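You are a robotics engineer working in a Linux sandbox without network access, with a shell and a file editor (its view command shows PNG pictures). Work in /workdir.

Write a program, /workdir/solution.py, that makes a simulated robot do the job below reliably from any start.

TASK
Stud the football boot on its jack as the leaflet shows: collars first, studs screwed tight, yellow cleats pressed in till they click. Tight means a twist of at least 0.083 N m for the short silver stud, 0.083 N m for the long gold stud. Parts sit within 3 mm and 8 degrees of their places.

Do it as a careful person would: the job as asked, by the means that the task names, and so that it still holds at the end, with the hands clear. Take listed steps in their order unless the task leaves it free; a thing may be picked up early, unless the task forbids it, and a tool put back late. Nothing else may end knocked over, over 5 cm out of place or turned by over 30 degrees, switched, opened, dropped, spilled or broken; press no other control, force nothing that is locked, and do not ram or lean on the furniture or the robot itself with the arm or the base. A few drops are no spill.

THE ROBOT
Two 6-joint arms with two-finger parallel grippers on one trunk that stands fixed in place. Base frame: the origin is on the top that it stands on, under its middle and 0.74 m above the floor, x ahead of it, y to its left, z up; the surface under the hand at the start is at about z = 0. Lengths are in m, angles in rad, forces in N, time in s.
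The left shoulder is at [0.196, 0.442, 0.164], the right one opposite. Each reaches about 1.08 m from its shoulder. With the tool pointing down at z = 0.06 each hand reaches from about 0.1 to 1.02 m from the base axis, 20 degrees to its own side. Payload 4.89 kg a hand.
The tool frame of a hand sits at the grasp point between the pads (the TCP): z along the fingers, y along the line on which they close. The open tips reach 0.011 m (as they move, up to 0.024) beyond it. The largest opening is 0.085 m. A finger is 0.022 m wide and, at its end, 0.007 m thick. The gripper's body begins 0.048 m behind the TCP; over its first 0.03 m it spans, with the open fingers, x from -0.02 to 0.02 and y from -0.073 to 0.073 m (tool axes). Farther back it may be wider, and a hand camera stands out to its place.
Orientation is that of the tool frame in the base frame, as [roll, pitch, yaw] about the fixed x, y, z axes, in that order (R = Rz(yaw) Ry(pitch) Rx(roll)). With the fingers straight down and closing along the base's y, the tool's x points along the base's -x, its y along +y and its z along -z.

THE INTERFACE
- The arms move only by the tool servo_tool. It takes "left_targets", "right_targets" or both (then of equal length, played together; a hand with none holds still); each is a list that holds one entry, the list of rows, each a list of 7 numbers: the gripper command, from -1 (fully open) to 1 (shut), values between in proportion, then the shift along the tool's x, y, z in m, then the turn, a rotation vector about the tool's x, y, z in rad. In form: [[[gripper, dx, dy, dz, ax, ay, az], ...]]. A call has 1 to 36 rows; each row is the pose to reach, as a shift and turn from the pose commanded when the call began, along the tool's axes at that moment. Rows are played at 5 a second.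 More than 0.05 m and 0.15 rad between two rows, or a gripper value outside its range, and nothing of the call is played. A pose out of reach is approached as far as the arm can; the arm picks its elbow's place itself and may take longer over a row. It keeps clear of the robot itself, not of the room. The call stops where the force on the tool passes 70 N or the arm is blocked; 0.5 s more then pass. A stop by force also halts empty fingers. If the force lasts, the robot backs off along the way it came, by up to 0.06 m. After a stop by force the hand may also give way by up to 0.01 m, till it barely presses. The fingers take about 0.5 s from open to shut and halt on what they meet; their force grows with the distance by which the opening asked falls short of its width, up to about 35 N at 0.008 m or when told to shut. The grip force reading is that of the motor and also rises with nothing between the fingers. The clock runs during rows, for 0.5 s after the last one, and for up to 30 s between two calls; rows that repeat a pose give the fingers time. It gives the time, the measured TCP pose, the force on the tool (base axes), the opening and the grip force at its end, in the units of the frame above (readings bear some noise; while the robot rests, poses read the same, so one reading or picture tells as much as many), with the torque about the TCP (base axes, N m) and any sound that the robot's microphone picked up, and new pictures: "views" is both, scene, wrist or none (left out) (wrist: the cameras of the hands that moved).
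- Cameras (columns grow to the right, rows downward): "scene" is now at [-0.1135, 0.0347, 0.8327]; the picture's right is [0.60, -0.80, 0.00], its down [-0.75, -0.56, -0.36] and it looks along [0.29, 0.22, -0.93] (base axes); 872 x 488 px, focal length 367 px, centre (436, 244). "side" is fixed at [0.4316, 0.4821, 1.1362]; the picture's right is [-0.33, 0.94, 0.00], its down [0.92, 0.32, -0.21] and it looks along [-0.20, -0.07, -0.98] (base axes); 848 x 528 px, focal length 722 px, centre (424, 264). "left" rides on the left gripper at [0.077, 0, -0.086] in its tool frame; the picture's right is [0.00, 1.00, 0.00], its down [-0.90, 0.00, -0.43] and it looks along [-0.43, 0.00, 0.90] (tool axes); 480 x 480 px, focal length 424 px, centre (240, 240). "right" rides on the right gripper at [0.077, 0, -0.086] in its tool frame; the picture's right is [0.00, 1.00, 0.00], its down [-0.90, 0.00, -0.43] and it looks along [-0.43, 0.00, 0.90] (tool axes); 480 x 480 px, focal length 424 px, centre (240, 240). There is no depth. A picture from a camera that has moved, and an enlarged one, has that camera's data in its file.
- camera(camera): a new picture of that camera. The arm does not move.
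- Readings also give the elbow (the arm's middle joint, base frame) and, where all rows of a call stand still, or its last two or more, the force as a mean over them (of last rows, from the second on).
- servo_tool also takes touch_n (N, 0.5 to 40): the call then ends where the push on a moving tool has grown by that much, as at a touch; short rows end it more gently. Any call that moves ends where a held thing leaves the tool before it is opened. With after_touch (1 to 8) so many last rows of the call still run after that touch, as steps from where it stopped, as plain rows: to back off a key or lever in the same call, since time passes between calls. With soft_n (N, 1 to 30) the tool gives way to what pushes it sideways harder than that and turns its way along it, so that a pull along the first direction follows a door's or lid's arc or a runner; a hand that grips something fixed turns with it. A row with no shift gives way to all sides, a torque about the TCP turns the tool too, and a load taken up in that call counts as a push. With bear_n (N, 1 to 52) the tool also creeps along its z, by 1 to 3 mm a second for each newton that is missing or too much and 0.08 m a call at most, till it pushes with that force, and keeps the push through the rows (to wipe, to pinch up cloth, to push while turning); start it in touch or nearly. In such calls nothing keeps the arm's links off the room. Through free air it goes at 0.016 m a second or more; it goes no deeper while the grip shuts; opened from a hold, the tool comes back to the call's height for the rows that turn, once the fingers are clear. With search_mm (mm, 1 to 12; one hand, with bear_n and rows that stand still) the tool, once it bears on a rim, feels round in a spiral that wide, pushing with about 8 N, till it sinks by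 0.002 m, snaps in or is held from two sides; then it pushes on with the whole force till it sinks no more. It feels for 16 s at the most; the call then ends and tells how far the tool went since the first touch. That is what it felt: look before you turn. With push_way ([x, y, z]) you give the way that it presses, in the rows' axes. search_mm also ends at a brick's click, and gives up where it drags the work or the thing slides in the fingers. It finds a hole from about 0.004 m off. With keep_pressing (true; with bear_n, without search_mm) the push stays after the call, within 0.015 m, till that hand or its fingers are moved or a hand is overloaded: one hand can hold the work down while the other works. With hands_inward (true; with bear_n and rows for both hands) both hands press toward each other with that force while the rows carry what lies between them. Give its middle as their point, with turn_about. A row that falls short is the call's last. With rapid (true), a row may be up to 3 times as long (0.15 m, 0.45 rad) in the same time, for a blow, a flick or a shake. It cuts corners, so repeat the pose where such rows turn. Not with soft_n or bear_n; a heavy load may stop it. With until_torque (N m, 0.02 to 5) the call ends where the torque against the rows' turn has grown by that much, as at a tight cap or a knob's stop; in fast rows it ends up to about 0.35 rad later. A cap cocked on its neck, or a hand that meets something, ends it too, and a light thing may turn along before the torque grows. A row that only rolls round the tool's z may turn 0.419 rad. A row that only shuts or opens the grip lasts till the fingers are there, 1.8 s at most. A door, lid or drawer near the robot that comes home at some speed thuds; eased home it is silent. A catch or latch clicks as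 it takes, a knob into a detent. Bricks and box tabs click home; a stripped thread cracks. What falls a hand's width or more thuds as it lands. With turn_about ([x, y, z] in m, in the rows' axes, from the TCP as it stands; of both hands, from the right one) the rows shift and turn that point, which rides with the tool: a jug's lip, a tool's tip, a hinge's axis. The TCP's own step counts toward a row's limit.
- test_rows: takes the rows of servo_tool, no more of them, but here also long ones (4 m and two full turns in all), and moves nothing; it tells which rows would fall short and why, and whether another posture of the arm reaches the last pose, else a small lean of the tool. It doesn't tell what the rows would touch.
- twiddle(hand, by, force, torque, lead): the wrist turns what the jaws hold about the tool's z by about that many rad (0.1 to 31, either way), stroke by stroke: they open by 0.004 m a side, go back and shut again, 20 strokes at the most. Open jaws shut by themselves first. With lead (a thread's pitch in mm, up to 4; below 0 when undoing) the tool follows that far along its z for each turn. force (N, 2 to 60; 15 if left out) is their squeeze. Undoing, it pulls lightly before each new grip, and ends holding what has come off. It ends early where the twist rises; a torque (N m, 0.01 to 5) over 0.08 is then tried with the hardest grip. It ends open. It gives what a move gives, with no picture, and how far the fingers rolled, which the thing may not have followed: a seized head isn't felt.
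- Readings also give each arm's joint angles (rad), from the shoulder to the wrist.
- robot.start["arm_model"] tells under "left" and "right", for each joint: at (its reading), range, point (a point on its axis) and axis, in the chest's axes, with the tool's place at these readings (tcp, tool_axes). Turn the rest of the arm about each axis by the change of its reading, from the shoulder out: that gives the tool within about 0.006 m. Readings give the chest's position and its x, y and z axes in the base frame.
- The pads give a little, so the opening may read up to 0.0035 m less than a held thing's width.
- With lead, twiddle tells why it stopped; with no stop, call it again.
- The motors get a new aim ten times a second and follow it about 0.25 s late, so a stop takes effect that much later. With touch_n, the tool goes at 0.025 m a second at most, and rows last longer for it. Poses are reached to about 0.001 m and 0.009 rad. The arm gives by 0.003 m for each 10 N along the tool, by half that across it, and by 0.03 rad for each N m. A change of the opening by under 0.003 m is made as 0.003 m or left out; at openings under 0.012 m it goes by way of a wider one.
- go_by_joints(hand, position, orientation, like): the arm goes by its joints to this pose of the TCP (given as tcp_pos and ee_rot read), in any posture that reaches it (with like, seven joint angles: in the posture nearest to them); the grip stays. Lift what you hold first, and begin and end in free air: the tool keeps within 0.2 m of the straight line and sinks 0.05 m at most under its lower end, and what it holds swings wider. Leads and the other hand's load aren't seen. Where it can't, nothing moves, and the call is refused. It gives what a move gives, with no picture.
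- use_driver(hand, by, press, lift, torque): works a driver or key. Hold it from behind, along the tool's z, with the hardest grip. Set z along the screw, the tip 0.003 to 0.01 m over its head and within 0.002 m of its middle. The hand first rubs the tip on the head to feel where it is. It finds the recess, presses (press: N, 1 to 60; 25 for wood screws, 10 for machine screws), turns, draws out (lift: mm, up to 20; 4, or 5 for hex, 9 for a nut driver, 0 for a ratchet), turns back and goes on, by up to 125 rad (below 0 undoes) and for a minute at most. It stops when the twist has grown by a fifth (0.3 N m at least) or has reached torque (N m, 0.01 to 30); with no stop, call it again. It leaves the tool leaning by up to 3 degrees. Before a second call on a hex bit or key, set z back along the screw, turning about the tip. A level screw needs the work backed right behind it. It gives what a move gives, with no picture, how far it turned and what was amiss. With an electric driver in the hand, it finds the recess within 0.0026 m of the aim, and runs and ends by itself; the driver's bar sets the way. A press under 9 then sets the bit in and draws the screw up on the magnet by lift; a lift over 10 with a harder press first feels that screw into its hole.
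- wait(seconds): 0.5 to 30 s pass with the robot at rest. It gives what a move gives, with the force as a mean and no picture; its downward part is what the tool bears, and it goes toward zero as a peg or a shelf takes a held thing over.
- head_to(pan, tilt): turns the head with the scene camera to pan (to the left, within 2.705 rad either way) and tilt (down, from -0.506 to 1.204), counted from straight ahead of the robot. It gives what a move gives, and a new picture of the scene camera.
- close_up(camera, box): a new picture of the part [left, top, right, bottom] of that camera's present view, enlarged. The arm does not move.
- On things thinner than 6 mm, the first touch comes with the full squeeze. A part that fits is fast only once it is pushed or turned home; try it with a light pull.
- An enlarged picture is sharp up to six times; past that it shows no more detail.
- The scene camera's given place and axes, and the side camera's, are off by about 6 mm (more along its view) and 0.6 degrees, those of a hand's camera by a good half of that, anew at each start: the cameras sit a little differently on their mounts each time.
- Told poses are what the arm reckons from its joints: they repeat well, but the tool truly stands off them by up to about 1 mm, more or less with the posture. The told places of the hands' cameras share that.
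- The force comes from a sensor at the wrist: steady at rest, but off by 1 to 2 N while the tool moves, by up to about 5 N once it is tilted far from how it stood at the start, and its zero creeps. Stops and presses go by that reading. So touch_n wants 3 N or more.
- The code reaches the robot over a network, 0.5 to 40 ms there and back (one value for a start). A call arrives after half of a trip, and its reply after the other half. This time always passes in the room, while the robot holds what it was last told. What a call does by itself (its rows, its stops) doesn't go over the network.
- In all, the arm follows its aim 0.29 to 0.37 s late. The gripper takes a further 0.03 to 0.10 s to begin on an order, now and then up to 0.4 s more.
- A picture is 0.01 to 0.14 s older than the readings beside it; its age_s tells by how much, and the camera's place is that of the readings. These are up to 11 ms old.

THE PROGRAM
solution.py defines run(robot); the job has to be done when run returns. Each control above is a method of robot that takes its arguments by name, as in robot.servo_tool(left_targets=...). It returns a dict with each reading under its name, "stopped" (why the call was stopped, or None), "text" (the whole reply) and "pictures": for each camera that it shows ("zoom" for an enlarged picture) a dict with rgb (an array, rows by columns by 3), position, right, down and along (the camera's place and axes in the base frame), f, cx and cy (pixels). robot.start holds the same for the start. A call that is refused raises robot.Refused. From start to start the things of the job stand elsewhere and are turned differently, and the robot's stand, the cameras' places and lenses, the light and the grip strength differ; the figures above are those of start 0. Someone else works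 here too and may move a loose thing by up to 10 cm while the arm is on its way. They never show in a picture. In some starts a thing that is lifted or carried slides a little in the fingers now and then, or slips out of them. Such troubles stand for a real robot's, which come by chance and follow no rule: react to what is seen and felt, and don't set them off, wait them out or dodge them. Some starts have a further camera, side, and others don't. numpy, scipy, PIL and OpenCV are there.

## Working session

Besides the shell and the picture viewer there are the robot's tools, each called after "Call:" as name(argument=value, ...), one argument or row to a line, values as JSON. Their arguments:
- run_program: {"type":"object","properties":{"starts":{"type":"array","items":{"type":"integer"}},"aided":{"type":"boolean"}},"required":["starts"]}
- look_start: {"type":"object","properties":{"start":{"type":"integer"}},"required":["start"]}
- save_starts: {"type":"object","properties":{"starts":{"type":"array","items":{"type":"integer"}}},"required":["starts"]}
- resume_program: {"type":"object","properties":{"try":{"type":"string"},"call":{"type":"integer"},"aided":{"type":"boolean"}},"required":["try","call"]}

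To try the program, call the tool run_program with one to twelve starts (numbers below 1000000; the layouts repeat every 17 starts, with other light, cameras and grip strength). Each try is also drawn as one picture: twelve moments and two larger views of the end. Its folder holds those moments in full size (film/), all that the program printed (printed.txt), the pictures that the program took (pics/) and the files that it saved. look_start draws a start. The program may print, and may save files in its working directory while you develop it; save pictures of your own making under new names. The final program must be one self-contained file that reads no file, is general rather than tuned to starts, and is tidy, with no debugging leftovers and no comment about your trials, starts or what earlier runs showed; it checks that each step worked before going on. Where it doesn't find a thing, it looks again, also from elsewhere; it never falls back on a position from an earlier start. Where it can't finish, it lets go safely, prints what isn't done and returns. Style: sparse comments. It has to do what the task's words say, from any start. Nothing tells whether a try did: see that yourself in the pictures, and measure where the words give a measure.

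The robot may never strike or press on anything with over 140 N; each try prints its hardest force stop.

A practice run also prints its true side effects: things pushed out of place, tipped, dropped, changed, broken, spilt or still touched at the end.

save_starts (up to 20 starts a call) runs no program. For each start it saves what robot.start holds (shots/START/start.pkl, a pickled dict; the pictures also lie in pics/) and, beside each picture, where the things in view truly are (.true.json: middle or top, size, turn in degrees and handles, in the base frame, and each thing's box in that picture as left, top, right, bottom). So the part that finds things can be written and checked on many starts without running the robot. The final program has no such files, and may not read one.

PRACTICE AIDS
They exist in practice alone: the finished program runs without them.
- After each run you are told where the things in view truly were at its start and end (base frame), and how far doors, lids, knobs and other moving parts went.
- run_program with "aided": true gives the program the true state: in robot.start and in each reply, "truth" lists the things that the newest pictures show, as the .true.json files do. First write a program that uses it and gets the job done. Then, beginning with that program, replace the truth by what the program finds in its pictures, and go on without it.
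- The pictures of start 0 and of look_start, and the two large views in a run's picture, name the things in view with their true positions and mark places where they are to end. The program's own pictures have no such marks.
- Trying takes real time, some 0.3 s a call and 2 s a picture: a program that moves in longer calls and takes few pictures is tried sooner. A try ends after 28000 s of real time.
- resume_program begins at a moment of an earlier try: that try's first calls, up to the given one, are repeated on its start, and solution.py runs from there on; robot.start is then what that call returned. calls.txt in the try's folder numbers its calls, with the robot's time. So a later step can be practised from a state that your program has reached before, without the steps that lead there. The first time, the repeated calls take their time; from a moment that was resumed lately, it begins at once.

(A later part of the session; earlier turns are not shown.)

Call:
run_program(
  starts=[53,54,55,56,57,58,59,60,61,62,63,65],
  aided=true,
)

```text
start 53: the program did not end by itself; ended at 1613 s after 743 calls; force stops 0; side effects: none; picture: runs/034_start53/film.png
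truly, at the start (base frame, m): red stud collar middle [0.285, 0.44, 0.02], turned -90.0 degrees; red stud collar middle [0.298, 0.496, 0.016], turned -93.0 degrees; red stud collar middle [0.304, 0.542, 0.012], turned -92.0 degrees; red stud collar middle [0.345, 0.44, 0.02], turned -90.0 degrees; red stud collar middle [0.345, 0.489, 0.02], turned -83.0 degrees; red stud collar middle [0.342, 0.525, 0.016], turned -95.0 degrees; short silver stud middle [0.2, 0.079, 0.006], turned 95.0 degrees; short silver stud middle [0.206, 0.228, 0.006], turned -37.0 degrees; short silver stud middle [0.088, 0.008, 0.006], turned 117.0 degrees; short silver stud middle [0.22, 0.015, 0.006], turned 134.0 degrees; long gold stud middle [0.326, 0.132, 0.006], turned 68.0 degrees; long gold stud middle [0.399, -0.112, 0.006], turned -61.0 degrees; yellow cleat middle [0.464, -0.086, 0.004], turned -174.0 degrees; yellow cleat middle [0.415, 0.178, 0.004], turned 32.0 degrees; leaflet middle [0.591, 0.242, 0.133], turned -89.0 degrees
truly, at the end (base frame, m): red stud collar middle [0.382, 0.224, 0.122], turned 1.0 degrees; red stud collar middle [0.329, 0.224, 0.122], turned -43.0 degrees; red stud collar middle [0.335, 0.174, 0.122], turned 179.0 degrees; red stud collar middle [0.372, 0.334, 0.122], turned -135.0 degrees; red stud collar middle [0.338, 0.334, 0.122], turned -26.0 degrees; red stud collar middle [0.379, 0.174, 0.122], turned -83.0 degrees; short silver stud middle [0.286, 0.01, 0.016], turned 30.0 degrees; short silver stud middle [0.285, -0.041, 0.016], turned 150.0 degrees; short silver stud middle [0.345, 0.06, 0.016], turned -136.0 degrees; short silver stud middle [0.145, 0.073, 0.011], turned 7.0 degrees; long gold stud middle [0.285, 0.06, 0.019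], turned -151.0 degrees; long gold stud middle [0.345, -0.04, 0.019], turned 59.0 degrees; yellow cleat middle [0.405, 0.036, 0.019], turned -90.0 degrees; yellow cleat middle [0.405, -0.015, 0.019], turned 91.0 degrees; leaflet middle [0.591, 0.242, 0.133], turned -89.0 degrees
Held up: dropped on purpose
Held up: dropped on purpose
Held up: dropped on purpose
Held up: dropped on purpose
Held up: the fingers missed a short silver stud

start 54: the program ran to its end; ended at 3243 s after 1495 calls; force stops 0; side effects: none; picture: runs/034_start54/film.png
truly, at the start (base frame, m): red stud collar middle [0.285, 0.19, 0.02], turned -90.0 degrees; red stud collar middle [0.284, 0.241, 0.02], turned -86.0 degrees; red stud collar middle [0.285, 0.29, 0.02], turned -90.0 degrees; red stud collar middle [0.328, 0.186, 0.012], turned -87.0 degrees; red stud collar middle [0.326, 0.234, 0.012], turned -81.0 degrees; red stud collar middle [0.342, 0.277, 0.016], turned -83.0 degrees; short silver stud middle [0.102, -0.193, 0.006], turned -121.0 degrees; short silver stud middle [0.534, -0.278, 0.006], turned -20.0 degrees; short silver stud middle [0.188, -0.171, 0.006], turned -130.0 degrees; short silver stud middle [0.23, 0.014, 0.006], turned -121.0 degrees; long gold stud middle [0.347, -0.381, 0.006], turned 13.0 degrees; long gold stud middle [0.273, -0.044, 0.006], turned -86.0 degrees; yellow cleat middle [0.25, -0.135, 0.004], turned -47.0 degrees; yellow cleat middle [0.436, -0.045, 0.004], turned -164.0 degrees; leaflet middle [0.588, 0.019, 0.133], turned -88.0 degrees
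truly, at the end (base frame, m): red stud collar middle [0.285, 0.19, 0.02], turned -90.0 degrees; red stud collar middle [0.284, 0.241, 0.02], turned -86.0 degrees; red stud collar middle [0.285, 0.29, 0.02], turned -90.0 degrees; red stud collar middle [0.328, 0.186, 0.012], turned -87.0 degrees; red stud collar middle [0.326, 0.234, 0.012], turned -81.0 degrees; red stud collar middle [0.342, 0.277, 0.016], turned -83.0 degrees; short silver stud middle [0.284, -0.19, 0.016], turned -46.0 degrees; short silver stud middle [0.285, -0.29, 0.016], turned 46.0 degrees; short silver stud middle [0.346, -0.24, 0.016], turned 120.0 degrees; short silver stud middle [0.286, -0.24, 0.016], turned 135.0 degrees; long gold stud middle [0.346, -0.29, 0.019], turned 105.0 degrees; long gold stud middle [0.345, -0.19, 0.019], turned -61.0 degrees; yellow cleat middle [0.405, -0.215, 0.019], turned 92.0 degrees; yellow cleat middle [0.145, -0.091, 0.004], turned -110.0 degrees
Held up: a short silver stud is not where it should be
Held up: dropped on purpose
Held up: a yellow cleat is not where it should be
Held up: dropped on purpose
Held up: dropped on purpose
Held up: dropped on purpose
Held up: dropped on purpose
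Not done: 6 of 6 red collars, 4 of 4 short silver studs, 2 of 2 long gold studs, 2 of 2 yellow cleats
troubles 8 calls 1495

start 55: the program ran to its end; ended at 3217 s after 1683 calls; force stops 0; side effects: none; picture: runs/034_start55/film.png
truly, at the start (base frame, m): red stud collar middle [0.335, 0.24, 0.02], turned -90.0 degrees; red stud collar middle [0.336, 0.289, 0.02], turned -86.0 degrees; red stud collar middle [0.351, 0.34, 0.015], turned -85.0 degrees; red stud collar middle [0.373, 0.247, 0.012], turned -107.0 degrees; red stud collar middle [0.395, 0.29, 0.02], turned -90.0 degrees; red stud collar middle [0.395, 0.34, 0.02], turned -90.0 degrees; short silver stud middle [0.256, -0.211, 0.006], turned 65.0 degrees; short silver stud middle [0.243, 0.053, 0.006], turned -64.0 degrees; short silver stud middle [0.308, -0.043, 0.006], turned -49.0 degrees; short silver stud middle [0.551, -0.177, 0.006], turned -169.0 degrees; long gold stud middle [0.19, 0.082, 0.006], turned 112.0 degrees; long gold stud middle [0.53, -0.227, 0.006], turned -8.0 degrees; yellow cleat middle [0.584, -0.267, 0.004], turned -77.0 degrees; yellow cleat middle [0.471, -0.033, 0.004], turned 162.0 degrees; leaflet middle [0.619, 0.067, 0.133], turned -91.0 degrees; small brush wheel middle [0.395, -0.405, 0.017], turned -90.0 degrees
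truly, at the end (base frame, m): red stud collar middle [0.431, 0.024, 0.122], turned 16.0 degrees; red stud collar middle [0.379, 0.024, 0.122], turned -131.0 degrees; red stud collar middle [0.428, -0.026, 0.122], turned 179.0 degrees; red stud collar middle [0.385, -0.026, 0.122], turned 170.0 degrees; red stud collar middle [0.388, 0.134, 0.122], turned -53.0 degrees; red stud collar middle [0.421, 0.134, 0.122], turned -146.0 degrees; short silver stud middle [0.379, 0.024, 0.125], turned -105.0 degrees; short silver stud middle [0.431, 0.024, 0.125], turned -164.0 degrees; short silver stud middle [0.428, -0.026, 0.125], turned 136.0 degrees; short silver stud middle [0.385, -0.026, 0.125], turned -132.0 degrees; long gold stud middle [0.422, 0.134, 0.128], turned 137.0 degrees; long gold stud middle [0.388, 0.134, 0.128], turned 137.0 degrees; yellow cleat middle [0.409, -0.056, 0.121], turned -90.0 degrees; yellow cleat middle [0.406, -0.001, 0.121], turned 89.0 degrees
Held up: dropped on purpose
Held up: dropped on purpose
Held up: dropped on purpose
Held up: dropped on purpose
Held up: dropped on purpose
Held up: dropped on purpose
Held up: dropped on purpose
Held up: dropped on purpose
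Held up: dropped on purpose
Held up: dropped on purpose
The boot is studded.
troubles 10 calls 1683

start 56: the program ran to its end; ended at 2817 s after 1658 calls; force stops 0; side effects: none; picture: runs/034_start56/film.png
truly, at the start (base frame, m): red stud collar middle [0.299, 0.492, 0.016], turned -88.0 degrees; red stud collar middle [0.306, 0.537, 0.012], turned -99.0 degrees; red stud collar middle [0.281, 0.576, 0.016], turned -84.0 degrees; red stud collar middle [0.345, 0.49, 0.02], turned -90.0 degrees; red stud collar middle [0.345, 0.54, 0.02], turned -90.0 degrees; red stud collar middle [0.345, 0.59, 0.02], turned -90.0 degrees; short silver stud middle [0.233, 0.265, 0.006], turned -7.0 degrees; short silver stud middle [0.464, -0.033, 0.006], turned -120.0 degrees; short silver stud middle [0.51, 0.062, 0.006], turned -178.0 degrees; short silver stud middle [0.443, 0.187, 0.006], turned -139.0 degrees; long gold stud middle [0.113, 0.045, 0.006], turned -173.0 degrees; long gold stud middle [0.409, 0.235, 0.006], turned -12.0 degrees; yellow cleat middle [0.397, 0.186, 0.004], turned 17.0 degrees; yellow cleat middle [0.455, 0.3, 0.004], turned 95.0 degrees; leaflet middle [0.593, 0.31, 0.133], turned -90.0 degrees; small brush wheel middle [0.345, -0.155, 0.017], turned -90.0 degrees
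truly, at the end (base frame, m): red stud collar middle [0.329, 0.274, 0.122], turned 166.0 degrees; red stud collar middle [0.378, 0.224, 0.122], turned -8.0 degrees; red stud collar middle [0.336, 0.224, 0.122], turned -158.0 degrees; red stud collar middle [0.381, 0.274, 0.122], turned -71.0 degrees; red stud collar middle [0.372, 0.384, 0.122], turned -97.0 degrees; red stud collar middle [0.339, 0.384, 0.122], turned -144.0 degrees; short silver stud middle [0.379, 0.224, 0.125], turned -14.0 degrees; short silver stud middle [0.335, 0.224, 0.125], turned -130.0 degrees; short silver stud middle [0.381, 0.274, 0.125], turned -70.0 degrees; short silver stud middle [0.329, 0.274, 0.125], turned -88.0 degrees; long gold stud middle [0.372, 0.384, 0.128], turned -159.0 degrees; long gold stud middle [0.338, 0.384, 0.128], turned -116.0 degrees; yellow cleat middle [0.359, 0.194, 0.121], turned 91.0 degrees; yellow cleat middle [0.356, 0.249, 0.121], turned -90.0 degrees
Held up: dropped on purpose
Held up: dropped on purpose
Held up: dropped on purpose
Held up: dropped on purpose
Held up: dropped on purpose
Held up: dropped on purpose
Held up: dropped on purpose
The boot is studded.
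troubles 7 calls 1658

start 57: the program ran to its end; ended at 3155 s after 1822 calls; force stops 0; side effects: none; picture: runs/034_start57/film.png
truly, at the start (base frame, m): red stud collar middle [0.306, 0.404, 0.012], turned -92.0 degrees; red stud collar middle [0.308, 0.452, 0.012], turned -97.0 degrees; red stud collar middle [0.306, 0.491, 0.012], turned -83.0 degrees; red stud collar middle [0.345, 0.39, 0.02], turned -90.0 degrees; red stud collar middle [0.345, 0.44, 0.02], turned -90.0 degrees; red stud collar middle [0.345, 0.49, 0.02], turned -90.0 degrees; short silver stud middle [0.286, 0.098, 0.006], turned 74.0 degrees; short silver stud middle [0.239, 0.127, 0.006], turned -64.0 degrees; short silver stud middle [0.135, 0.005, 0.006], turned -78.0 degrees; short silver stud middle [0.208, 0.061, 0.006], turned -43.0 degrees; long gold stud middle [0.403, 0.092, 0.006], turned -122.0 degrees; long gold stud middle [0.588, -0.049, 0.006], turned -27.0 degrees; yellow cleat middle [0.45, 0.034, 0.004], turned 79.0 degrees; yellow cleat middle [0.366, -0.156, 0.004], turned -46.0 degrees; leaflet middle [0.59, 0.219, 0.133], turned -89.0 degrees
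truly, at the end (base frame, m): red stud collar middle [0.329, 0.174, 0.122], turned -43.0 degrees; red stud collar middle [0.381, 0.174, 0.122], turned -48.0 degrees; red stud collar middle [0.378, 0.123, 0.122], turned 10.0 degrees; red stud collar middle [0.338, 0.284, 0.122], turned -87.0 degrees; red stud collar middle [0.372, 0.284, 0.122], turned -70.0 degrees; red stud collar middle [0.336, 0.124, 0.122], turned -82.0 degrees; short silver stud middle [0.379, 0.124, 0.125], turned 176.0 degrees; short silver stud middle [0.335, 0.124, 0.125], turned -84.0 degrees; short silver stud middle [0.329, 0.174, 0.125], turned 166.0 degrees; short silver stud middle [0.381, 0.174, 0.125], turned 3.0 degrees; long gold stud middle [0.338, 0.284, 0.128], turned 20.0 degrees; long gold stud middle [0.372, 0.284, 0.128], turned 145.0 degrees; yellow cleat middle [0.359, 0.094, 0.121], turned -91.0 degrees; yellow cleat middle [0.356, 0.149, 0.121], turned -90.0 degrees
Held up: stopped in row 5 (right hand): the held thing left the tool; the commanded pose is now the measured one
Held up: a short silver stud is not where it should be
Held up: dropped on purpose
Held up: dropped on purpose
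Held up: dropped on purpose
Held up: dropped on purpose
Held up: dropped on purpose
The boot is studded.
troubles 7 calls 1822

start 58: the program ran to its end; ended at 2881 s after 1605 calls; force stops 0; side effects: none; picture: runs/034_start58/film.png
truly, at the start (base frame, m): red stud collar middle [0.285, 0.19, 0.02], turned -90.0 degrees; red stud collar middle [0.299, 0.234, 0.016], turned -125.0 degrees; red stud collar middle [0.305, 0.289, 0.012], turned -87.0 degrees; red stud collar middle [0.345, 0.19, 0.02], turned -90.0 degrees; red stud collar middle [0.345, 0.24, 0.02], turned -90.0 degrees; red stud collar middle [0.345, 0.29, 0.02], turned -90.0 degrees; short silver stud middle [0.212, -0.116, 0.006], turned 57.0 degrees; short silver stud middle [0.423, -0.424, 0.006], turned -72.0 degrees; short silver stud middle [0.188, -0.344, 0.006], turned -48.0 degrees; short silver stud middle [0.215, 0.014, 0.006], turned 163.0 degrees; long gold stud middle [0.125, -0.154, 0.006], turned -24.0 degrees; long gold stud middle [0.547, -0.272, 0.006], turned 92.0 degrees; yellow cleat middle [0.467, -0.204, 0.004], turned -136.0 degrees; yellow cleat middle [0.302, -0.113, 0.004], turned -85.0 degrees; leaflet middle [0.564, 0.096, 0.133], turned -93.0 degrees; small brush wheel middle [0.345, -0.455, 0.017], turned -90.0 degrees
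truly, at the end (base frame, m): red stud collar middle [0.329, -0.026, 0.122], turned -36.0 degrees; red stud collar middle [0.379, -0.076, 0.122], turned 156.0 degrees; red stud collar middle [0.335, -0.076, 0.122], turned -169.0 degrees; red stud collar middle [0.339, 0.084, 0.122], turned -160.0 degrees; red stud collar middle [0.381, -0.026, 0.122], turned -50.0 degrees; red stud collar middle [0.372, 0.084, 0.122], turned -122.0 degrees; short silver stud middle [0.335, -0.076, 0.125], turned 114.0 degrees; short silver stud middle [0.378, -0.076, 0.125], turned 31.0 degrees; short silver stud middle [0.381, -0.026, 0.125], turned -35.0 degrees; short silver stud middle [0.329, -0.026, 0.125], turned 98.0 degrees; long gold stud middle [0.372, 0.084, 0.128], turned -43.0 degrees; long gold stud middle [0.338, 0.084, 0.128], turned -119.0 degrees; yellow cleat middle [0.356, -0.051, 0.121], turned -90.0 degrees; yellow cleat middle [0.359, -0.106, 0.121], turned 90.0 degrees
Held up: dropped on purpose
Held up: dropped on purpose
Held up: stopped in row 3 (right hand): the held thing left the tool; the commanded pose is now the measured one
Held up: stopped in row 14 (right hand): the held thing left the tool; the commanded pose is now the measured one
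Held up: dropped on purpose
The boot is studded.
troubles 5 calls 1605

start 59: the program ran to its end; ended at 2938 s after 1603 calls; force stops 0; side effects: none; picture: runs/034_start59/film.png
truly, at the start (base frame, m): red stud collar middle [0.332, 0.354, 0.016], turned -95.0 degrees; red stud collar middle [0.335, 0.39, 0.02], turned -90.0 degrees; red stud collar middle [0.348, 0.442, 0.016], turned -90.0 degrees; red stud collar middle [0.395, 0.34, 0.02], turned -90.0 degrees; red stud collar middle [0.376, 0.383, 0.012], turned -73.0 degrees; red stud collar middle [0.395, 0.44, 0.02], turned -90.0 degrees; short silver stud middle [0.209, 0.091, 0.006], turned 10.0 degrees; short silver stud middle [0.283, -0.237, 0.006], turned -43.0 degrees; short silver stud middle [0.275, -0.195, 0.006], turned 87.0 degrees; long gold stud middle [0.223, -0.173, 0.006], turned 8.0 degrees; long gold stud middle [0.511, -0.194, 0.006], turned 165.0 degrees; yellow cleat middle [0.542, -0.016, 0.004], turned 115.0 degrees; yellow cleat middle [0.619, -0.067, 0.004], turned 152.0 degrees; leaflet middle [0.586, 0.238, 0.133], turned -97.0 degrees
truly, at the end (base frame, m): red stud collar middle [0.431, 0.124, 0.122], turned -93.0 degrees; red stud collar middle [0.388, 0.234, 0.122], turned -67.0 degrees; red stud collar middle [0.379, 0.124, 0.122], turned -9.0 degrees; red stud collar middle [0.422, 0.234, 0.122], turned -131.0 degrees; red stud collar middle [0.428, 0.074, 0.122], turned -174.0 degrees; red stud collar middle [0.385, 0.074, 0.122], turned -136.0 degrees; short silver stud middle [0.386, 0.074, 0.125], turned 80.0 degrees; short silver stud middle [0.429, 0.074, 0.125], turned -75.0 degrees; short silver stud middle [0.379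, 0.124, 0.125], turned 97.0 degrees; short silver stud middle [0.431, 0.124, 0.125], turned -128.0 degrees; long gold stud middle [0.388, 0.234, 0.128], turned 140.0 degrees; long gold stud middle [0.422, 0.234, 0.128], turned -100.0 degrees; yellow cleat middle [0.406, 0.099, 0.121], turned -89.0 degrees
Held up: dropped on purpose
Held up: the fingers missed a long gold stud
Held up: dropped on purpose
Held up: dropped on purpose
Held up: dropped on purpose
Held up: dropped on purpose
Held up: dropped on purpose
Held up: a part does not go into its seat
Held up: dropped on purpose
Held up: dropped on purpose
The boot is studded.
troubles 10 calls 1603

start 60: the program ran to its end; ended at 2628 s after 1393 calls; force stops 0; side effects: none; picture: runs/034_start60/film.png
truly, at the start (base frame, m): red stud collar middle [0.355, 0.395, 0.012], turned -85.0 degrees; red stud collar middle [0.335, 0.44, 0.02], turned -90.0 degrees; red stud collar middle [0.353, 0.48, 0.012], turned -86.0 degrees; red stud collar middle [0.395, 0.39, 0.02], turned -90.0 degrees; red stud collar middle [0.399, 0.453, 0.016], turned -90.0 degrees; red stud collar middle [0.395, 0.49, 0.02], turned -90.0 degrees; short silver stud middle [0.34, 0.17, 0.006], turned 163.0 degrees; short silver stud middle [0.205, -0.118, 0.006], turned 141.0 degrees; short silver stud middle [0.57, -0.094, 0.006], turned 176.0 degrees; short silver stud middle [0.209, -0.005, 0.006], turned 76.0 degrees; long gold stud middle [0.507, -0.156, 0.006], turned 1.0 degrees; long gold stud middle [0.466, 0.098, 0.006], turned -119.0 degrees; yellow cleat middle [0.512, -0.106, 0.004], turned -35.0 degrees; yellow cleat middle [0.503, -0.055, 0.004], turned 25.0 degrees; leaflet middle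 [0.621, 0.192, 0.133], turned -94.0 degrees; small brush wheel middle [0.395, -0.255, 0.017], turned -90.0 degrees
truly, at the end (base frame, m): red stud collar middle [0.386, 0.124, 0.122], turned 161.0 degrees; red stud collar middle [0.422, 0.284, 0.122], turned -100.0 degrees; red stud collar middle [0.379, 0.174, 0.122], turned 176.0 degrees; red stud collar middle [0.388, 0.284, 0.122], turned -70.0 degrees; red stud collar middle [0.431, 0.174, 0.122], turned -83.0 degrees; red stud collar middle [0.429, 0.124, 0.122], turned -120.0 degrees; short silver stud middle [0.431, 0.174, 0.125], turned 111.0 degrees; short silver stud middle [0.429, 0.124, 0.125], turned 22.0 degrees; short silver stud middle [0.386, 0.124, 0.125], turned -67.0 degrees; short silver stud middle [0.379, 0.174, 0.125], turned 159.0 degrees; long gold stud middle [0.422, 0.284, 0.128], turned 82.0 degrees; long gold stud middle [0.388, 0.284, 0.128], turned 21.0 degrees; yellow cleat middle [0.409, 0.094, 0.121], turned -90.0 degrees; yellow cleat middle [0.406, 0.149, 0.121], turned 89.0 degrees
Held up: dropped on purpose
Held up: a long gold stud is not where it should be
Held up: dropped on purpose
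Held up: stopped in row 26 (left hand): the held thing left the tool; the commanded pose is now the measured one
Held up: dropped on purpose
Held up: dropped on purpose
The boot is studded.
troubles 6 calls 1393

start 61: the program ran to its end; ended at 4454 s after 2118 calls; force stops 0; side effects: none; picture: runs/034_start61/film.png
truly, at the start (base frame, m): red stud collar middle [0.335, 0.49, 0.02], turned -90.0 degrees; red stud collar middle [0.349, 0.541, 0.016], turned -88.0 degrees; red stud collar middle [0.352, 0.585, 0.012], turned -91.0 degrees; red stud collar middle [0.397, 0.503, 0.016], turned -85.0 degrees; red stud collar middle [0.395, 0.538, 0.02], turned -88.0 degrees; red stud collar middle [0.393, 0.576, 0.016], turned -94.0 degrees; short silver stud middle [0.273, 0.409, 0.006], turned 66.0 degrees; short silver stud middle [0.632, 0.055, 0.006], turned -31.0 degrees; short silver stud middle [0.469, -0.064, 0.006], turned -113.0 degrees; short silver stud middle [0.282, 0.258, 0.006], turned -120.0 degrees; long gold stud middle [0.386, -0.072, 0.006], turned -139.0 degrees; long gold stud middle [0.597, 0.003, 0.006], turned -36.0 degrees; yellow cleat middle [0.578, 0.1, 0.004], turned 150.0 degrees; yellow cleat middle [0.455, 0.035, 0.019], turned -90.0 degrees; small brush wheel middle [0.395, -0.155, 0.017], turned -90.0 degrees; rubber drum middle [0.465, -0.28, 0.03], turned -90.0 degrees
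truly, at the end (base frame, m): red stud collar middle [0.428, 0.224, 0.122], turned -52.0 degrees; red stud collar middle [0.379, 0.274, 0.122], turned -16.0 degrees; red stud collar middle [0.386, 0.224, 0.122], turned -10.0 degrees; red stud collar middle [0.388, 0.384, 0.122], turned 166.0 degrees; red stud collar middle [0.422, 0.384, 0.122], turned -8.0 degrees; red stud collar middle [0.431, 0.274, 0.122], turned -105.0 degrees; short silver stud middle [0.379, 0.274, 0.125], turned 94.0 degrees; short silver stud middle [0.429, 0.224, 0.125], turned 141.0 degrees; short silver stud middle [0.386, 0.224, 0.125], turned 155.0 degrees; short silver stud middle [0.431, 0.274, 0.125], turned -130.0 degrees; long gold stud middle [0.388, 0.384, 0.128], turned 6.0 degrees; long gold stud middle [0.422, 0.384, 0.128], turned 83.0 degrees; yellow cleat middle [0.409, 0.194, 0.121], turned -90.0 degrees; yellow cleat middle [0.406, 0.249, 0.121], turned 90.0 degrees
Held up: the fingers missed a yellow cleat
Held up: a short silver stud is not where it should be
Held up: dropped on purpose
Held up: dropped on purpose
Held up: the arm fell short or met something
Held up: a red collar is not where it should be
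Held up: the fingers met something
Held up: the fingers met something
Held up: a red collar is not where it should be
Held up: dropped on purpose
Held up: dropped on purpose
The boot is studded.
troubles 11 calls 2118

start 62: the program ran to its end; ended at 3516 s after 1886 calls; force stops 0; side effects: none; picture: runs/034_start62/film.png
truly, at the start (base frame, m): red stud collar middle [0.339, 0.505, 0.015], turned -89.0 degrees; red stud collar middle [0.335, 0.54, 0.02], turned -90.0 degrees; red stud collar middle [0.335, 0.59, 0.02], turned -90.0 degrees; red stud collar middle [0.383, 0.504, 0.012], turned -81.0 degrees; red stud collar middle [0.395, 0.54, 0.02], turned -90.0 degrees; red stud collar middle [0.38, 0.579, 0.012], turned -95.0 degrees; short silver stud middle [0.288, -0.075, 0.006], turned -146.0 degrees; short silver stud middle [0.501, 0.265, 0.006], turned -65.0 degrees; short silver stud middle [0.161, 0.181, 0.006], turned -4.0 degrees; short silver stud middle [0.294, 0.343, 0.006], turned -19.0 degrees; long gold stud middle [0.583, 0.019, 0.006], turned 147.0 degrees; long gold stud middle [0.207, 0.065, 0.006], turned 88.0 degrees; yellow cleat middle [0.595, 0.089, 0.004], turned 57.0 degrees; yellow cleat middle [0.505, 0.081, 0.004], turned -49.0 degrees; small brush wheel middle [0.395, -0.155, 0.017], turned -90.0 degrees; steel flange middle [0.275, -0.18, 0.004], turned -90.0 degrees
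truly, at the end (base frame, m): red stud collar middle [0.431, 0.274, 0.122], turned 69.0 degrees; red stud collar middle [0.386, 0.224, 0.122], turned 105.0 degrees; red stud collar middle [0.422, 0.384, 0.122], turned -161.0 degrees; red stud collar middle [0.379, 0.274, 0.122], turned -141.0 degrees; red stud collar middle [0.388, 0.384, 0.122], turned -177.0 degrees; red stud collar middle [0.429, 0.224, 0.122], turned 131.0 degrees; short silver stud middle [0.385, 0.224, 0.125], turned 113.0 degrees; short silver stud middle [0.431, 0.274, 0.125], turned -146.0 degrees; short silver stud middle [0.379, 0.274, 0.125], turned 151.0 degrees; short silver stud middle [0.428, 0.224, 0.125], turned 138.0 degrees; long gold stud middle [0.422, 0.384, 0.128], turned 0.0 degrees; long gold stud middle [0.388, 0.384, 0.128], turned -104.0 degrees; yellow cleat middle [0.406, 0.249, 0.121], turned 89.0 degrees; yellow cleat middle [0.409, 0.194, 0.121], turned 91.0 degrees
Held up: dropped on purpose
Held up: dropped on purpose
Held up: dropped on purpose
Held up: dropped on purpose
Held up: dropped on purpose
Held up: stopped in row 7 (left hand): the held thing left the tool; the commanded pose is now the measured one
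Held up: stopped in row 9 (left hand): the held thing left the tool; the commanded pose is now the measured one
Held up: dropped on purpose
Held up: stopped in row 11 (left hand): the held thing left the tool; the commanded pose is now the measured one
Held up: the fingers met something
Held up: the fingers met something
Held up: the fingers met something
Held up: a red collar is not where it should be
Held up: dropped on purpose
Held up: dropped on purpose
Held up: dropped on purpose
Held up: dropped on purpose
The boot is studded.
troubles 17 calls 1886

start 63: the program ran to its end; ended at 2919 s after 1508 calls; force stops 0; side effects: none; picture: runs/034_start63/film.png
truly, at the start (base frame, m): red stud collar middle [0.235, 0.34, 0.02], turned -90.0 degrees; red stud collar middle [0.234, 0.391, 0.02], turned -89.0 degrees; red stud collar middle [0.235, 0.44, 0.02], turned -90.0 degrees; red stud collar middle [0.295, 0.34, 0.02], turned -90.0 degrees; red stud collar middle [0.276, 0.391, 0.012], turned -87.0 degrees; red stud collar middle [0.295, 0.44, 0.02], turned -90.0 degrees; short silver stud middle [0.394, 0.182, 0.006], turned -113.0 degrees; short silver stud middle [0.043, -0.095, 0.006], turned -16.0 degrees; short silver stud middle [0.443, -0.17, 0.006], turned 12.0 degrees; short silver stud middle [0.09, -0.201, 0.006], turned 67.0 degrees; long gold stud middle [0.519, -0.093, 0.006], turned -85.0 degrees; long gold stud middle [0.377, 0.095, 0.006], turned -173.0 degrees; yellow cleat middle [0.451, -0.122, 0.004], turned 131.0 degrees; yellow cleat middle [0.374, 0.037, 0.004], turned 29.0 degrees; leaflet middle [0.531, 0.152, 0.133], turned -89.0 degrees
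truly, at the end (base frame, m): red stud collar middle [0.279, 0.124, 0.122], turned 6.0 degrees; red stud collar middle [0.421, 0.091, 0.004], turned -142.0 degrees; red stud collar middle [0.331, 0.124, 0.122], turned -26.0 degrees; red stud collar middle [0.289, 0.234, 0.122], turned -144.0 degrees; red stud collar middle [0.329, 0.074, 0.122], turned 175.0 degrees; red stud collar middle [0.322, 0.234, 0.122], turned -102.0 degrees; short silver stud middle [0.235, -0.14, 0.016], turned -105.0 degrees; short silver stud middle [0.329, 0.074, 0.125], turned 79.0 degrees; short silver stud middle [0.331, 0.124, 0.125], turned 18.0 degrees; short silver stud middle [0.279, 0.124, 0.125], turned -127.0 degrees; long gold stud middle [0.322, 0.234, 0.128], turned -10.0 degrees; long gold stud middle [0.288, 0.234, 0.128], turned 21.0 degrees; yellow cleat middle [0.306, 0.099, 0.121], turned 91.0 degrees; yellow cleat middle [0.309, 0.044, 0.121], turned -90.0 degrees
Held up: a short silver stud is not where it should be
Held up: dropped on purpose
Held up: dropped on purpose
Held up: dropped on purpose
Held up: the fingers missed a short silver stud
Held up: dropped on purpose
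Held up: dropped on purpose
Held up: stopped in row 3 (left hand): the held thing left the tool; the commanded pose is now the measured one
Held up: the fingers missed a red collar
Held up: a red collar is out of reach
Held up: a red collar is out of reach
Held up: a red collar is out of reach
Held up: dropped on purpose
Not done: 1 of 6 red collars, 1 of 4 short silver studs
troubles 13 calls 1508

start 65: the program ran to its end; ended at 4007 s after 1991 calls; force stops 3, the hardest at 75 N; side effects: none; picture: runs/034_start65/film.png
truly, at the start (base frame, m): red stud collar middle [0.235, 0.34, 0.02], turned -90.0 degrees; red stud collar middle [0.249, 0.376, 0.012], turned -86.0 degrees; red stud collar middle [0.251, 0.42, 0.012], turned -89.0 degrees; red stud collar middle [0.295, 0.34, 0.02], turned -90.0 degrees; red stud collar middle [0.295, 0.39, 0.02], turned -90.0 degrees; red stud collar middle [0.295, 0.44, 0.02], turned -90.0 degrees; short silver stud middle [0.246, 0.04, 0.006], turned -75.0 degrees; short silver stud middle [0.086, -0.193, 0.006], turned -148.0 degrees; short silver stud middle [0.568, -0.108, 0.006], turned 180.0 degrees; short silver stud middle [0.142, 0.034, 0.006], turned -162.0 degrees; long gold stud middle [0.203, 0.169, 0.006], turned -93.0 degrees; long gold stud middle [0.351, 0.042, 0.006], turned 159.0 degrees; yellow cleat middle [0.371, 0.14, 0.004], turned -165.0 degrees; yellow cleat middle [0.407, 0.013, 0.004], turned -179.0 degrees; leaflet middle [0.543, 0.151, 0.133], turned -89.0 degrees
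truly, at the end (base frame, m): red stud collar middle [0.279, 0.124, 0.122], turned 7.0 degrees; red stud collar middle [0.331, 0.124, 0.122], turned 38.0 degrees; red stud collar middle [0.286, 0.074, 0.122], turned -115.0 degrees; red stud collar middle [0.288, 0.234, 0.122], turned -116.0 degrees; red stud collar middle [0.322, 0.234, 0.122], turned 93.0 degrees; red stud collar middle [0.329, 0.074, 0.122], turned 77.0 degrees; short silver stud middle [0.279, 0.124, 0.125], turned -93.0 degrees; short silver stud middle [0.286, 0.074, 0.125], turned -62.0 degrees; short silver stud middle [0.331, 0.124, 0.125], turned 90.0 degrees; short silver stud middle [0.329, 0.074, 0.125], turned -167.0 degrees; long gold stud middle [0.322, 0.234, 0.128], turned 40.0 degrees; long gold stud middle [0.288, 0.234, 0.128], turned 133.0 degrees; yellow cleat middle [0.309, 0.044, 0.121], turned -90.0 degrees; yellow cleat middle [0.306, 0.099, 0.121], turned 89.0 degrees
Held up: stopped in row 6 (right hand): the force on the tool passed its limit at 75 N (the readings are from after the stop); the commanded pose is now the measured one
Held up: stopped in row 4 (right hand): the force on the tool passed its limit at 72 N (the readings are from after the stop); the commanded pose is now the measured one
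Held up: stopped in row 5 (right hand): the force on the tool passed its limit at 70 N (the readings are from after the stop); the commanded pose is now the measured one
Held up: dropped on purpose
Held up: dropped on purpose
Held up: stopped in row 10 (right hand): the held thing left the tool; the commanded pose is now the measured one
Held up: stopped in row 13 (right hand): the held thing left the tool; the commanded pose is now the measured one
Held up: dropped on purpose
Held up: dropped on purpose
Held up: dropped on purpose
Held up: dropped on purpose
Held up: dropped on purpose
Held up: dropped on purpose
Held up: dropped on purpose
Held up: dropped on purpose
Held up: dropped on purpose
Held up: dropped on purpose
Held up: stopped in row 8 (left hand): the held thing left the tool; the commanded pose is now the measured one
Held up: dropped on purpose
Held up: dropped on purpose
Held up: dropped on purpose
Held up: dropped on purpose
Held up: dropped on purpose
The boot is studded.
troubles 23 calls 1991
```

```bash
cd /workdir; ls runs | tail -15; ls runs/034_start53; tail -30 runs/034_start53/printed.txt; tail -30 runs/034_start53/notes.txt; tail -10 runs/034_start53/calls.txt
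```

```text
031_start52
032_start41
033_start41
034_start53
034_start54
034_start55
034_start56
034_start57
034_start58
034_start59
034_start60
034_start61
034_start62
034_start63
034_start65
calls.txt
film
film.png
notes.txt
pics
printed.txt
solution.py
state_0.pkl
state_111.pkl
state_126.pkl
state_138.pkl
state_140.pkl
state_155.pkl
state_165.pkl
state_170.pkl
state_179.pkl
state_183.pkl
state_192.pkl
state_197.pkl
state_213.pkl
state_224.pkl
state_226.pkl
state_234.pkl
state_236.pkl
state_244.pkl
state_246.pkl
state_258.pkl
state_260.pkl
state_276.pkl
state_290.pkl
state_292.pkl
state_309.pkl
state_321.pkl
state_323.pkl
state_339.pkl
state_351.pkl
state_353.pkl
state_365.pkl
state_367.pkl
state_380.pkl
state_390.pkl
state_407.pkl
state_423.pkl
state_439.pkl
state_455.pkl
state_471.pkl
state_487.pkl
state_595.pkl
state_637.pkl
state_649.pkl
state_651.pkl
state_664.pkl
state_666.pkl
state_678.pkl
state_691.pkl
state_95.pkl
Held up: dropped on purpose
Held up: dropped on purpose
Held up: dropped on purpose
Held up: dropped on purpose
Held up: the fingers missed a short silver stud
483 probe [0.,0.,0.] -0.15 [-0.1,-0.2,0.6]
484 put lift 0.00 [-0.1,-0.2,0.4] [0.3,0.8,1.] tilt 8.86 [335.8,173.9,118.]
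487 recheck red col [92.,28.,56.,49.] [0.,-0.3,0.] 1.05
487 STATE  t 1019.20
595 searched 1
595 STATE  t 1262.90
637 found short s [195.7,-55.7,11.] lean 180.00 False
637 searched 0
637 STATE  t 1363.60
637 --- short silver stud [195.7,-55.7,11.] relay 1
640 recheck short s [68.,28.,3.,11.] [-0.3,0.1,-0.] 0.05
643 pick right cost 2.13 tilt -0.00 w 15.00 14.70 [-1.1,0.8,0.9]
647 put lift 0.00 [0.2,-0.7,0.] [-1.1,0.9,2.] tilt 0.11 [145.4,73.8,11.4]
649 STATE  t 1393.20
651 found short s [145.9,73.,11.] lean 0.00 False
651 STATE  t 1396.10
651 --- short silver stud [145.9,73.,11.] direct 0
653 recheck short s [63.,26.,2.,10.] [-0.4,0.3,0.8] 180.00
655 recheck short s [64.,26.,2.,10.] [-0.,-0.2,-0.] 0.06
658 pick right cost 1.99 tilt -0.00 w 15.00 14.70 [-0.7,0.2,0.4]
662 put lift 0.00 [0.4,-0.5,0.1] [-1.1,0.7,2.1] tilt 0.00 [195.4,73.8,11.4]
664 STATE  t 1425.60
666 found short s [196.,73.3,11.] lean 180.00 False
666 STATE  t 1428.00
666 --- short silver stud [196.,73.3,11.] relay 1
669 recheck short s [70.,32.,2.,10.] [-0.1,-0.1,-0.] 0.23
672 pick right cost 2.17 tilt -0.00 w 12.99 12.90 [-0.7,0.6,1.]
676 put lift 0.00 [0.,-0.8,0.1] [-0.8,0.4,2.6] tilt 0.17 [145.4,73.8,11.4]
678 STATE  t 1459.50
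691 STATE  t 1482.80
734 1569.8 s servo_tool
735 1569.9 s close_up
736 1600.9 s servo_tool
737 1601.0 s close_up
738 1602.6 s close_up
739 1606.6 s servo_tool
740 1606.6 s close_up
741 1608.3 s close_up
742 1612.8 s servo_tool
743 1612.8 s camera
```

```bash
cd /workdir; wc -l lib/*.py; cat lib/m_job.py
```

```text
   138 lib/a_geom.py
   252 lib/b_view.py
   101 lib/c_parts.py
   203 lib/d_space.py
    51 lib/e_fixtures.py
   183 lib/f_hand.py
   147 lib/g_survey.py
   129 lib/h_bench.py
    83 lib/i_plans.py
   152 lib/j_moves.py
   208 lib/k_carry.py
   148 lib/l_fit.py
   146 lib/m_job.py
    34 lib/x_boot.py
    55 lib/x_dev.py
    14 lib/x_drop.py
    84 lib/x_e1.py
    54 lib/x_hand0.py
    46 lib/x_mast.py
    28 lib/x_s2.py
    96 lib/x_s3.py
    27 lib/x_survey.py
     9 lib/x_t1.py
    16 lib/x_t2.py
  2404 total


# ----------------------------------------------------------------- the job

AWKWARD, PATIENCE = 8, 40


class Job(Fitter):
    def look_round(self, point):
        """Looks for a part where it was last, and then round there."""
        spot, known = self.bench.below(point) + 6 * MM * Z, len(self.bench.parts)
        self.inspect(spot)
        if len(self.bench.parts) == known:
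            self.hunt([self.wide(self.overlook(spot, 0.36))], 5)

    def search(self):
        """Looks over the bench again from other places, and then into what these didn't show."""
        bench, (x, y) = self.bench, self.chance.uniform(-0.05, 0.03, 2)
        ys = [T[1, 3] for T in (bench.holder, bench.tray)]
        views = self.sweep(np.linspace(max(ys) + 0.07, min(ys) - 0.1, 4) + y, (0.22 + x, 0.39 + x), 0)
        self.hunt(views, 16)
        hidden = bench.below(ground(*BENCH, 0.02, 0.02).reshape(-1, 3).astype(float)) + 6 * MM * Z
        hidden = hidden[(np.min([block.distance(hidden) for block in bench.screens()], 0) > 4 * MM)
                        & (norm(hidden - bench.boot[:3, 3], axis=1) < 0.4)]
        for _ in range(8):
            for view in views:
                hidden = hidden[~view.sees(hidden, 10, bench.screens())]
            if not (len(hidden) and bench.missing()):
                break
            with suppress(Trouble):
                views = [self.wide(self.overlook(self.chance.choice(hidden), 0.3))]
                self.hunt(views, 3)
        self.vain_searches += bool(bench.missing())
        note('searched', len(bench.missing()))

    def move_on(self, parts, seats):
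        """Takes the handiest of some loose parts to a seat, or else lays one such that this can be done next."""
        plans = [(self.plan(part, self.goals(seats, part), AWKWARD), part) for part in parts if not part.stages()]
        plans = [(plan.cost, part) for plan, part in plans if plan]
        part = min(plans, key=lambda plan: plan[0])[1] if plans else parts[0]
        goals = self.goals(seats, part)
        note('---', part.kind.name, part.middle() / MM, 'direct' if plans else 'relay', len(part.stages()))
        for R in part.stages():
            goals = self.places(part, R, goals)
        hand = self.take(part, goals, limit=AWKWARD + 1)
        if not hand:
            goals = self.places(part, part.T[:3, :3], goals) or self.anywhere(part, part.T[:3, :3])
            for ways in any_ways(part):
                hand = hand or self.take(part, goals, **ways)
        if not hand:
            self.stuck.append(part.middle())
            for block in self.bench.others:
                block.trim(apply(part.T, part.kind.shape.corners))
            self.forget(part)
            raise Trouble(f'a {part.kind.name} is out of reach')
        hand.lift()
        self.put(hand, goals)

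    def anywhere(self, part, R, cost=0):
        return [Goal(part.kind.laid(turn(yaw * DEG * Z) @ R, point), point[2], None, cost)
                for point in self.bench.free_points(part) for yaw in range(0, 360, 45)]

    def set_down(self, hand):
        """Puts the held part back where it came from, or else on a free place."""
        source = [hand.source] * (hand.source.seat not in self.bench.seats)
        self.put(hand, source + self.anywhere(hand.part, hand.source.T[:3, :3], 3))

    def step(self):
        """Does the next thing; tells whether there was any."""
        bench = self.bench
        if bench is None:
            self.hunt(self.survey(), 40)
            return True
        loose = [part for part in bench.parts
                 if part.seat is None and sum(norm(point - part.middle()) < 0.01 for point in self.stuck) < 3]
        at_hand = {part.kind for part in bench.parts if part.seat and not part.seat.fast} - {COLLAR}
        unfinished = [seat for seat in bench.seats
                      if seat.kinds[0] in at_hand and not seat.fast and (not seat.below or bench.on(seat.below))]
        if holding := [hand for hand in self.hands if hand.part]:
            self.set_down(holding[0])
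        elif self.lost:
            self.look_round(self.lost.pop())
        elif lying := [part for part in loose if part.kind is not COLLAR]:
            self.move_on(lying, bench.stands)
        elif loose:
            self.move_on(loose, bench.seats)
        elif bench.missing() and self.vain_searches < 5:
            self.search()
        elif unfinished:
            self.fit([seat for seat in unfinished if seat.kinds == unfinished[0].kinds])
        else:
            return False
        return True

    def recover(self):
        """After a trouble: notes what was tried and what was lost, and frees the empty hands."""
        self.troubles += 1
        self.shunned += [self.trying] * (self.trying is not None)
        self.trying = None
        for hand in self.hands:
            if hand.part and hand.empty():
                hand.part.T = hand.at() @ hand.hold
                self.forget(hand.part)
                hand.part = None
            with suppress(Trouble):
                if not (hand.part or hand.empty()) and hand.opening < hand.width() - 2 * MM:
                    hand.grip(hand.width() + PLAY)
                retreat = back(hand.aim, STANDOFF)
                here, behind = arm_room(hand.name, [hand.aim, retreat], hand.balls(), self.blocks(hand))[0]
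                if here < 0.015 and behind > max(here, 0) and not hand.part:
                    hand.go(retreat, 0.015)

    def clear_away(self):
        """Lets go of what is held, and takes the hands out of the way."""
        for _, hand in itertools.product(range(3), sorted(self.hands, key=lambda hand: hand.part is None)):
            try:
                if hand.part:
                    self.set_down(hand)
                self.park(hand)
            except FAULTS:
                self.recover()

    def undone(self):
        if self.bench is None:
            return ['everything: the holder, the tray or the boot was not found']
        left = [seat.kinds[0] for seat in self.bench.seats
                if not (self.bench.on(seat) if seat.kinds == (COLLAR,) else seat.fast)]
        return [f'{left.count(kind)} of {kind.count} {kind.name}s' for kind in KINDS if kind in left]

    def work(self):
        for _ in range(200):
            save(self)  # DEV
            try:
                if self.troubles >= PATIENCE or not self.step():
                    break
            except FAULTS as fault:
                print('Held up:', fault)
                note('TROUBLE', str(fault)[:90]); isinstance(fault, Trouble) or traceback.print_exc()
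                self.recover()
        self.clear_away()
        undone = self.undone()
        print('Not done: ' + ', '.join(undone) if undone else 'The boot is studded.')


def run(robot):
    Job(robot).work()
```

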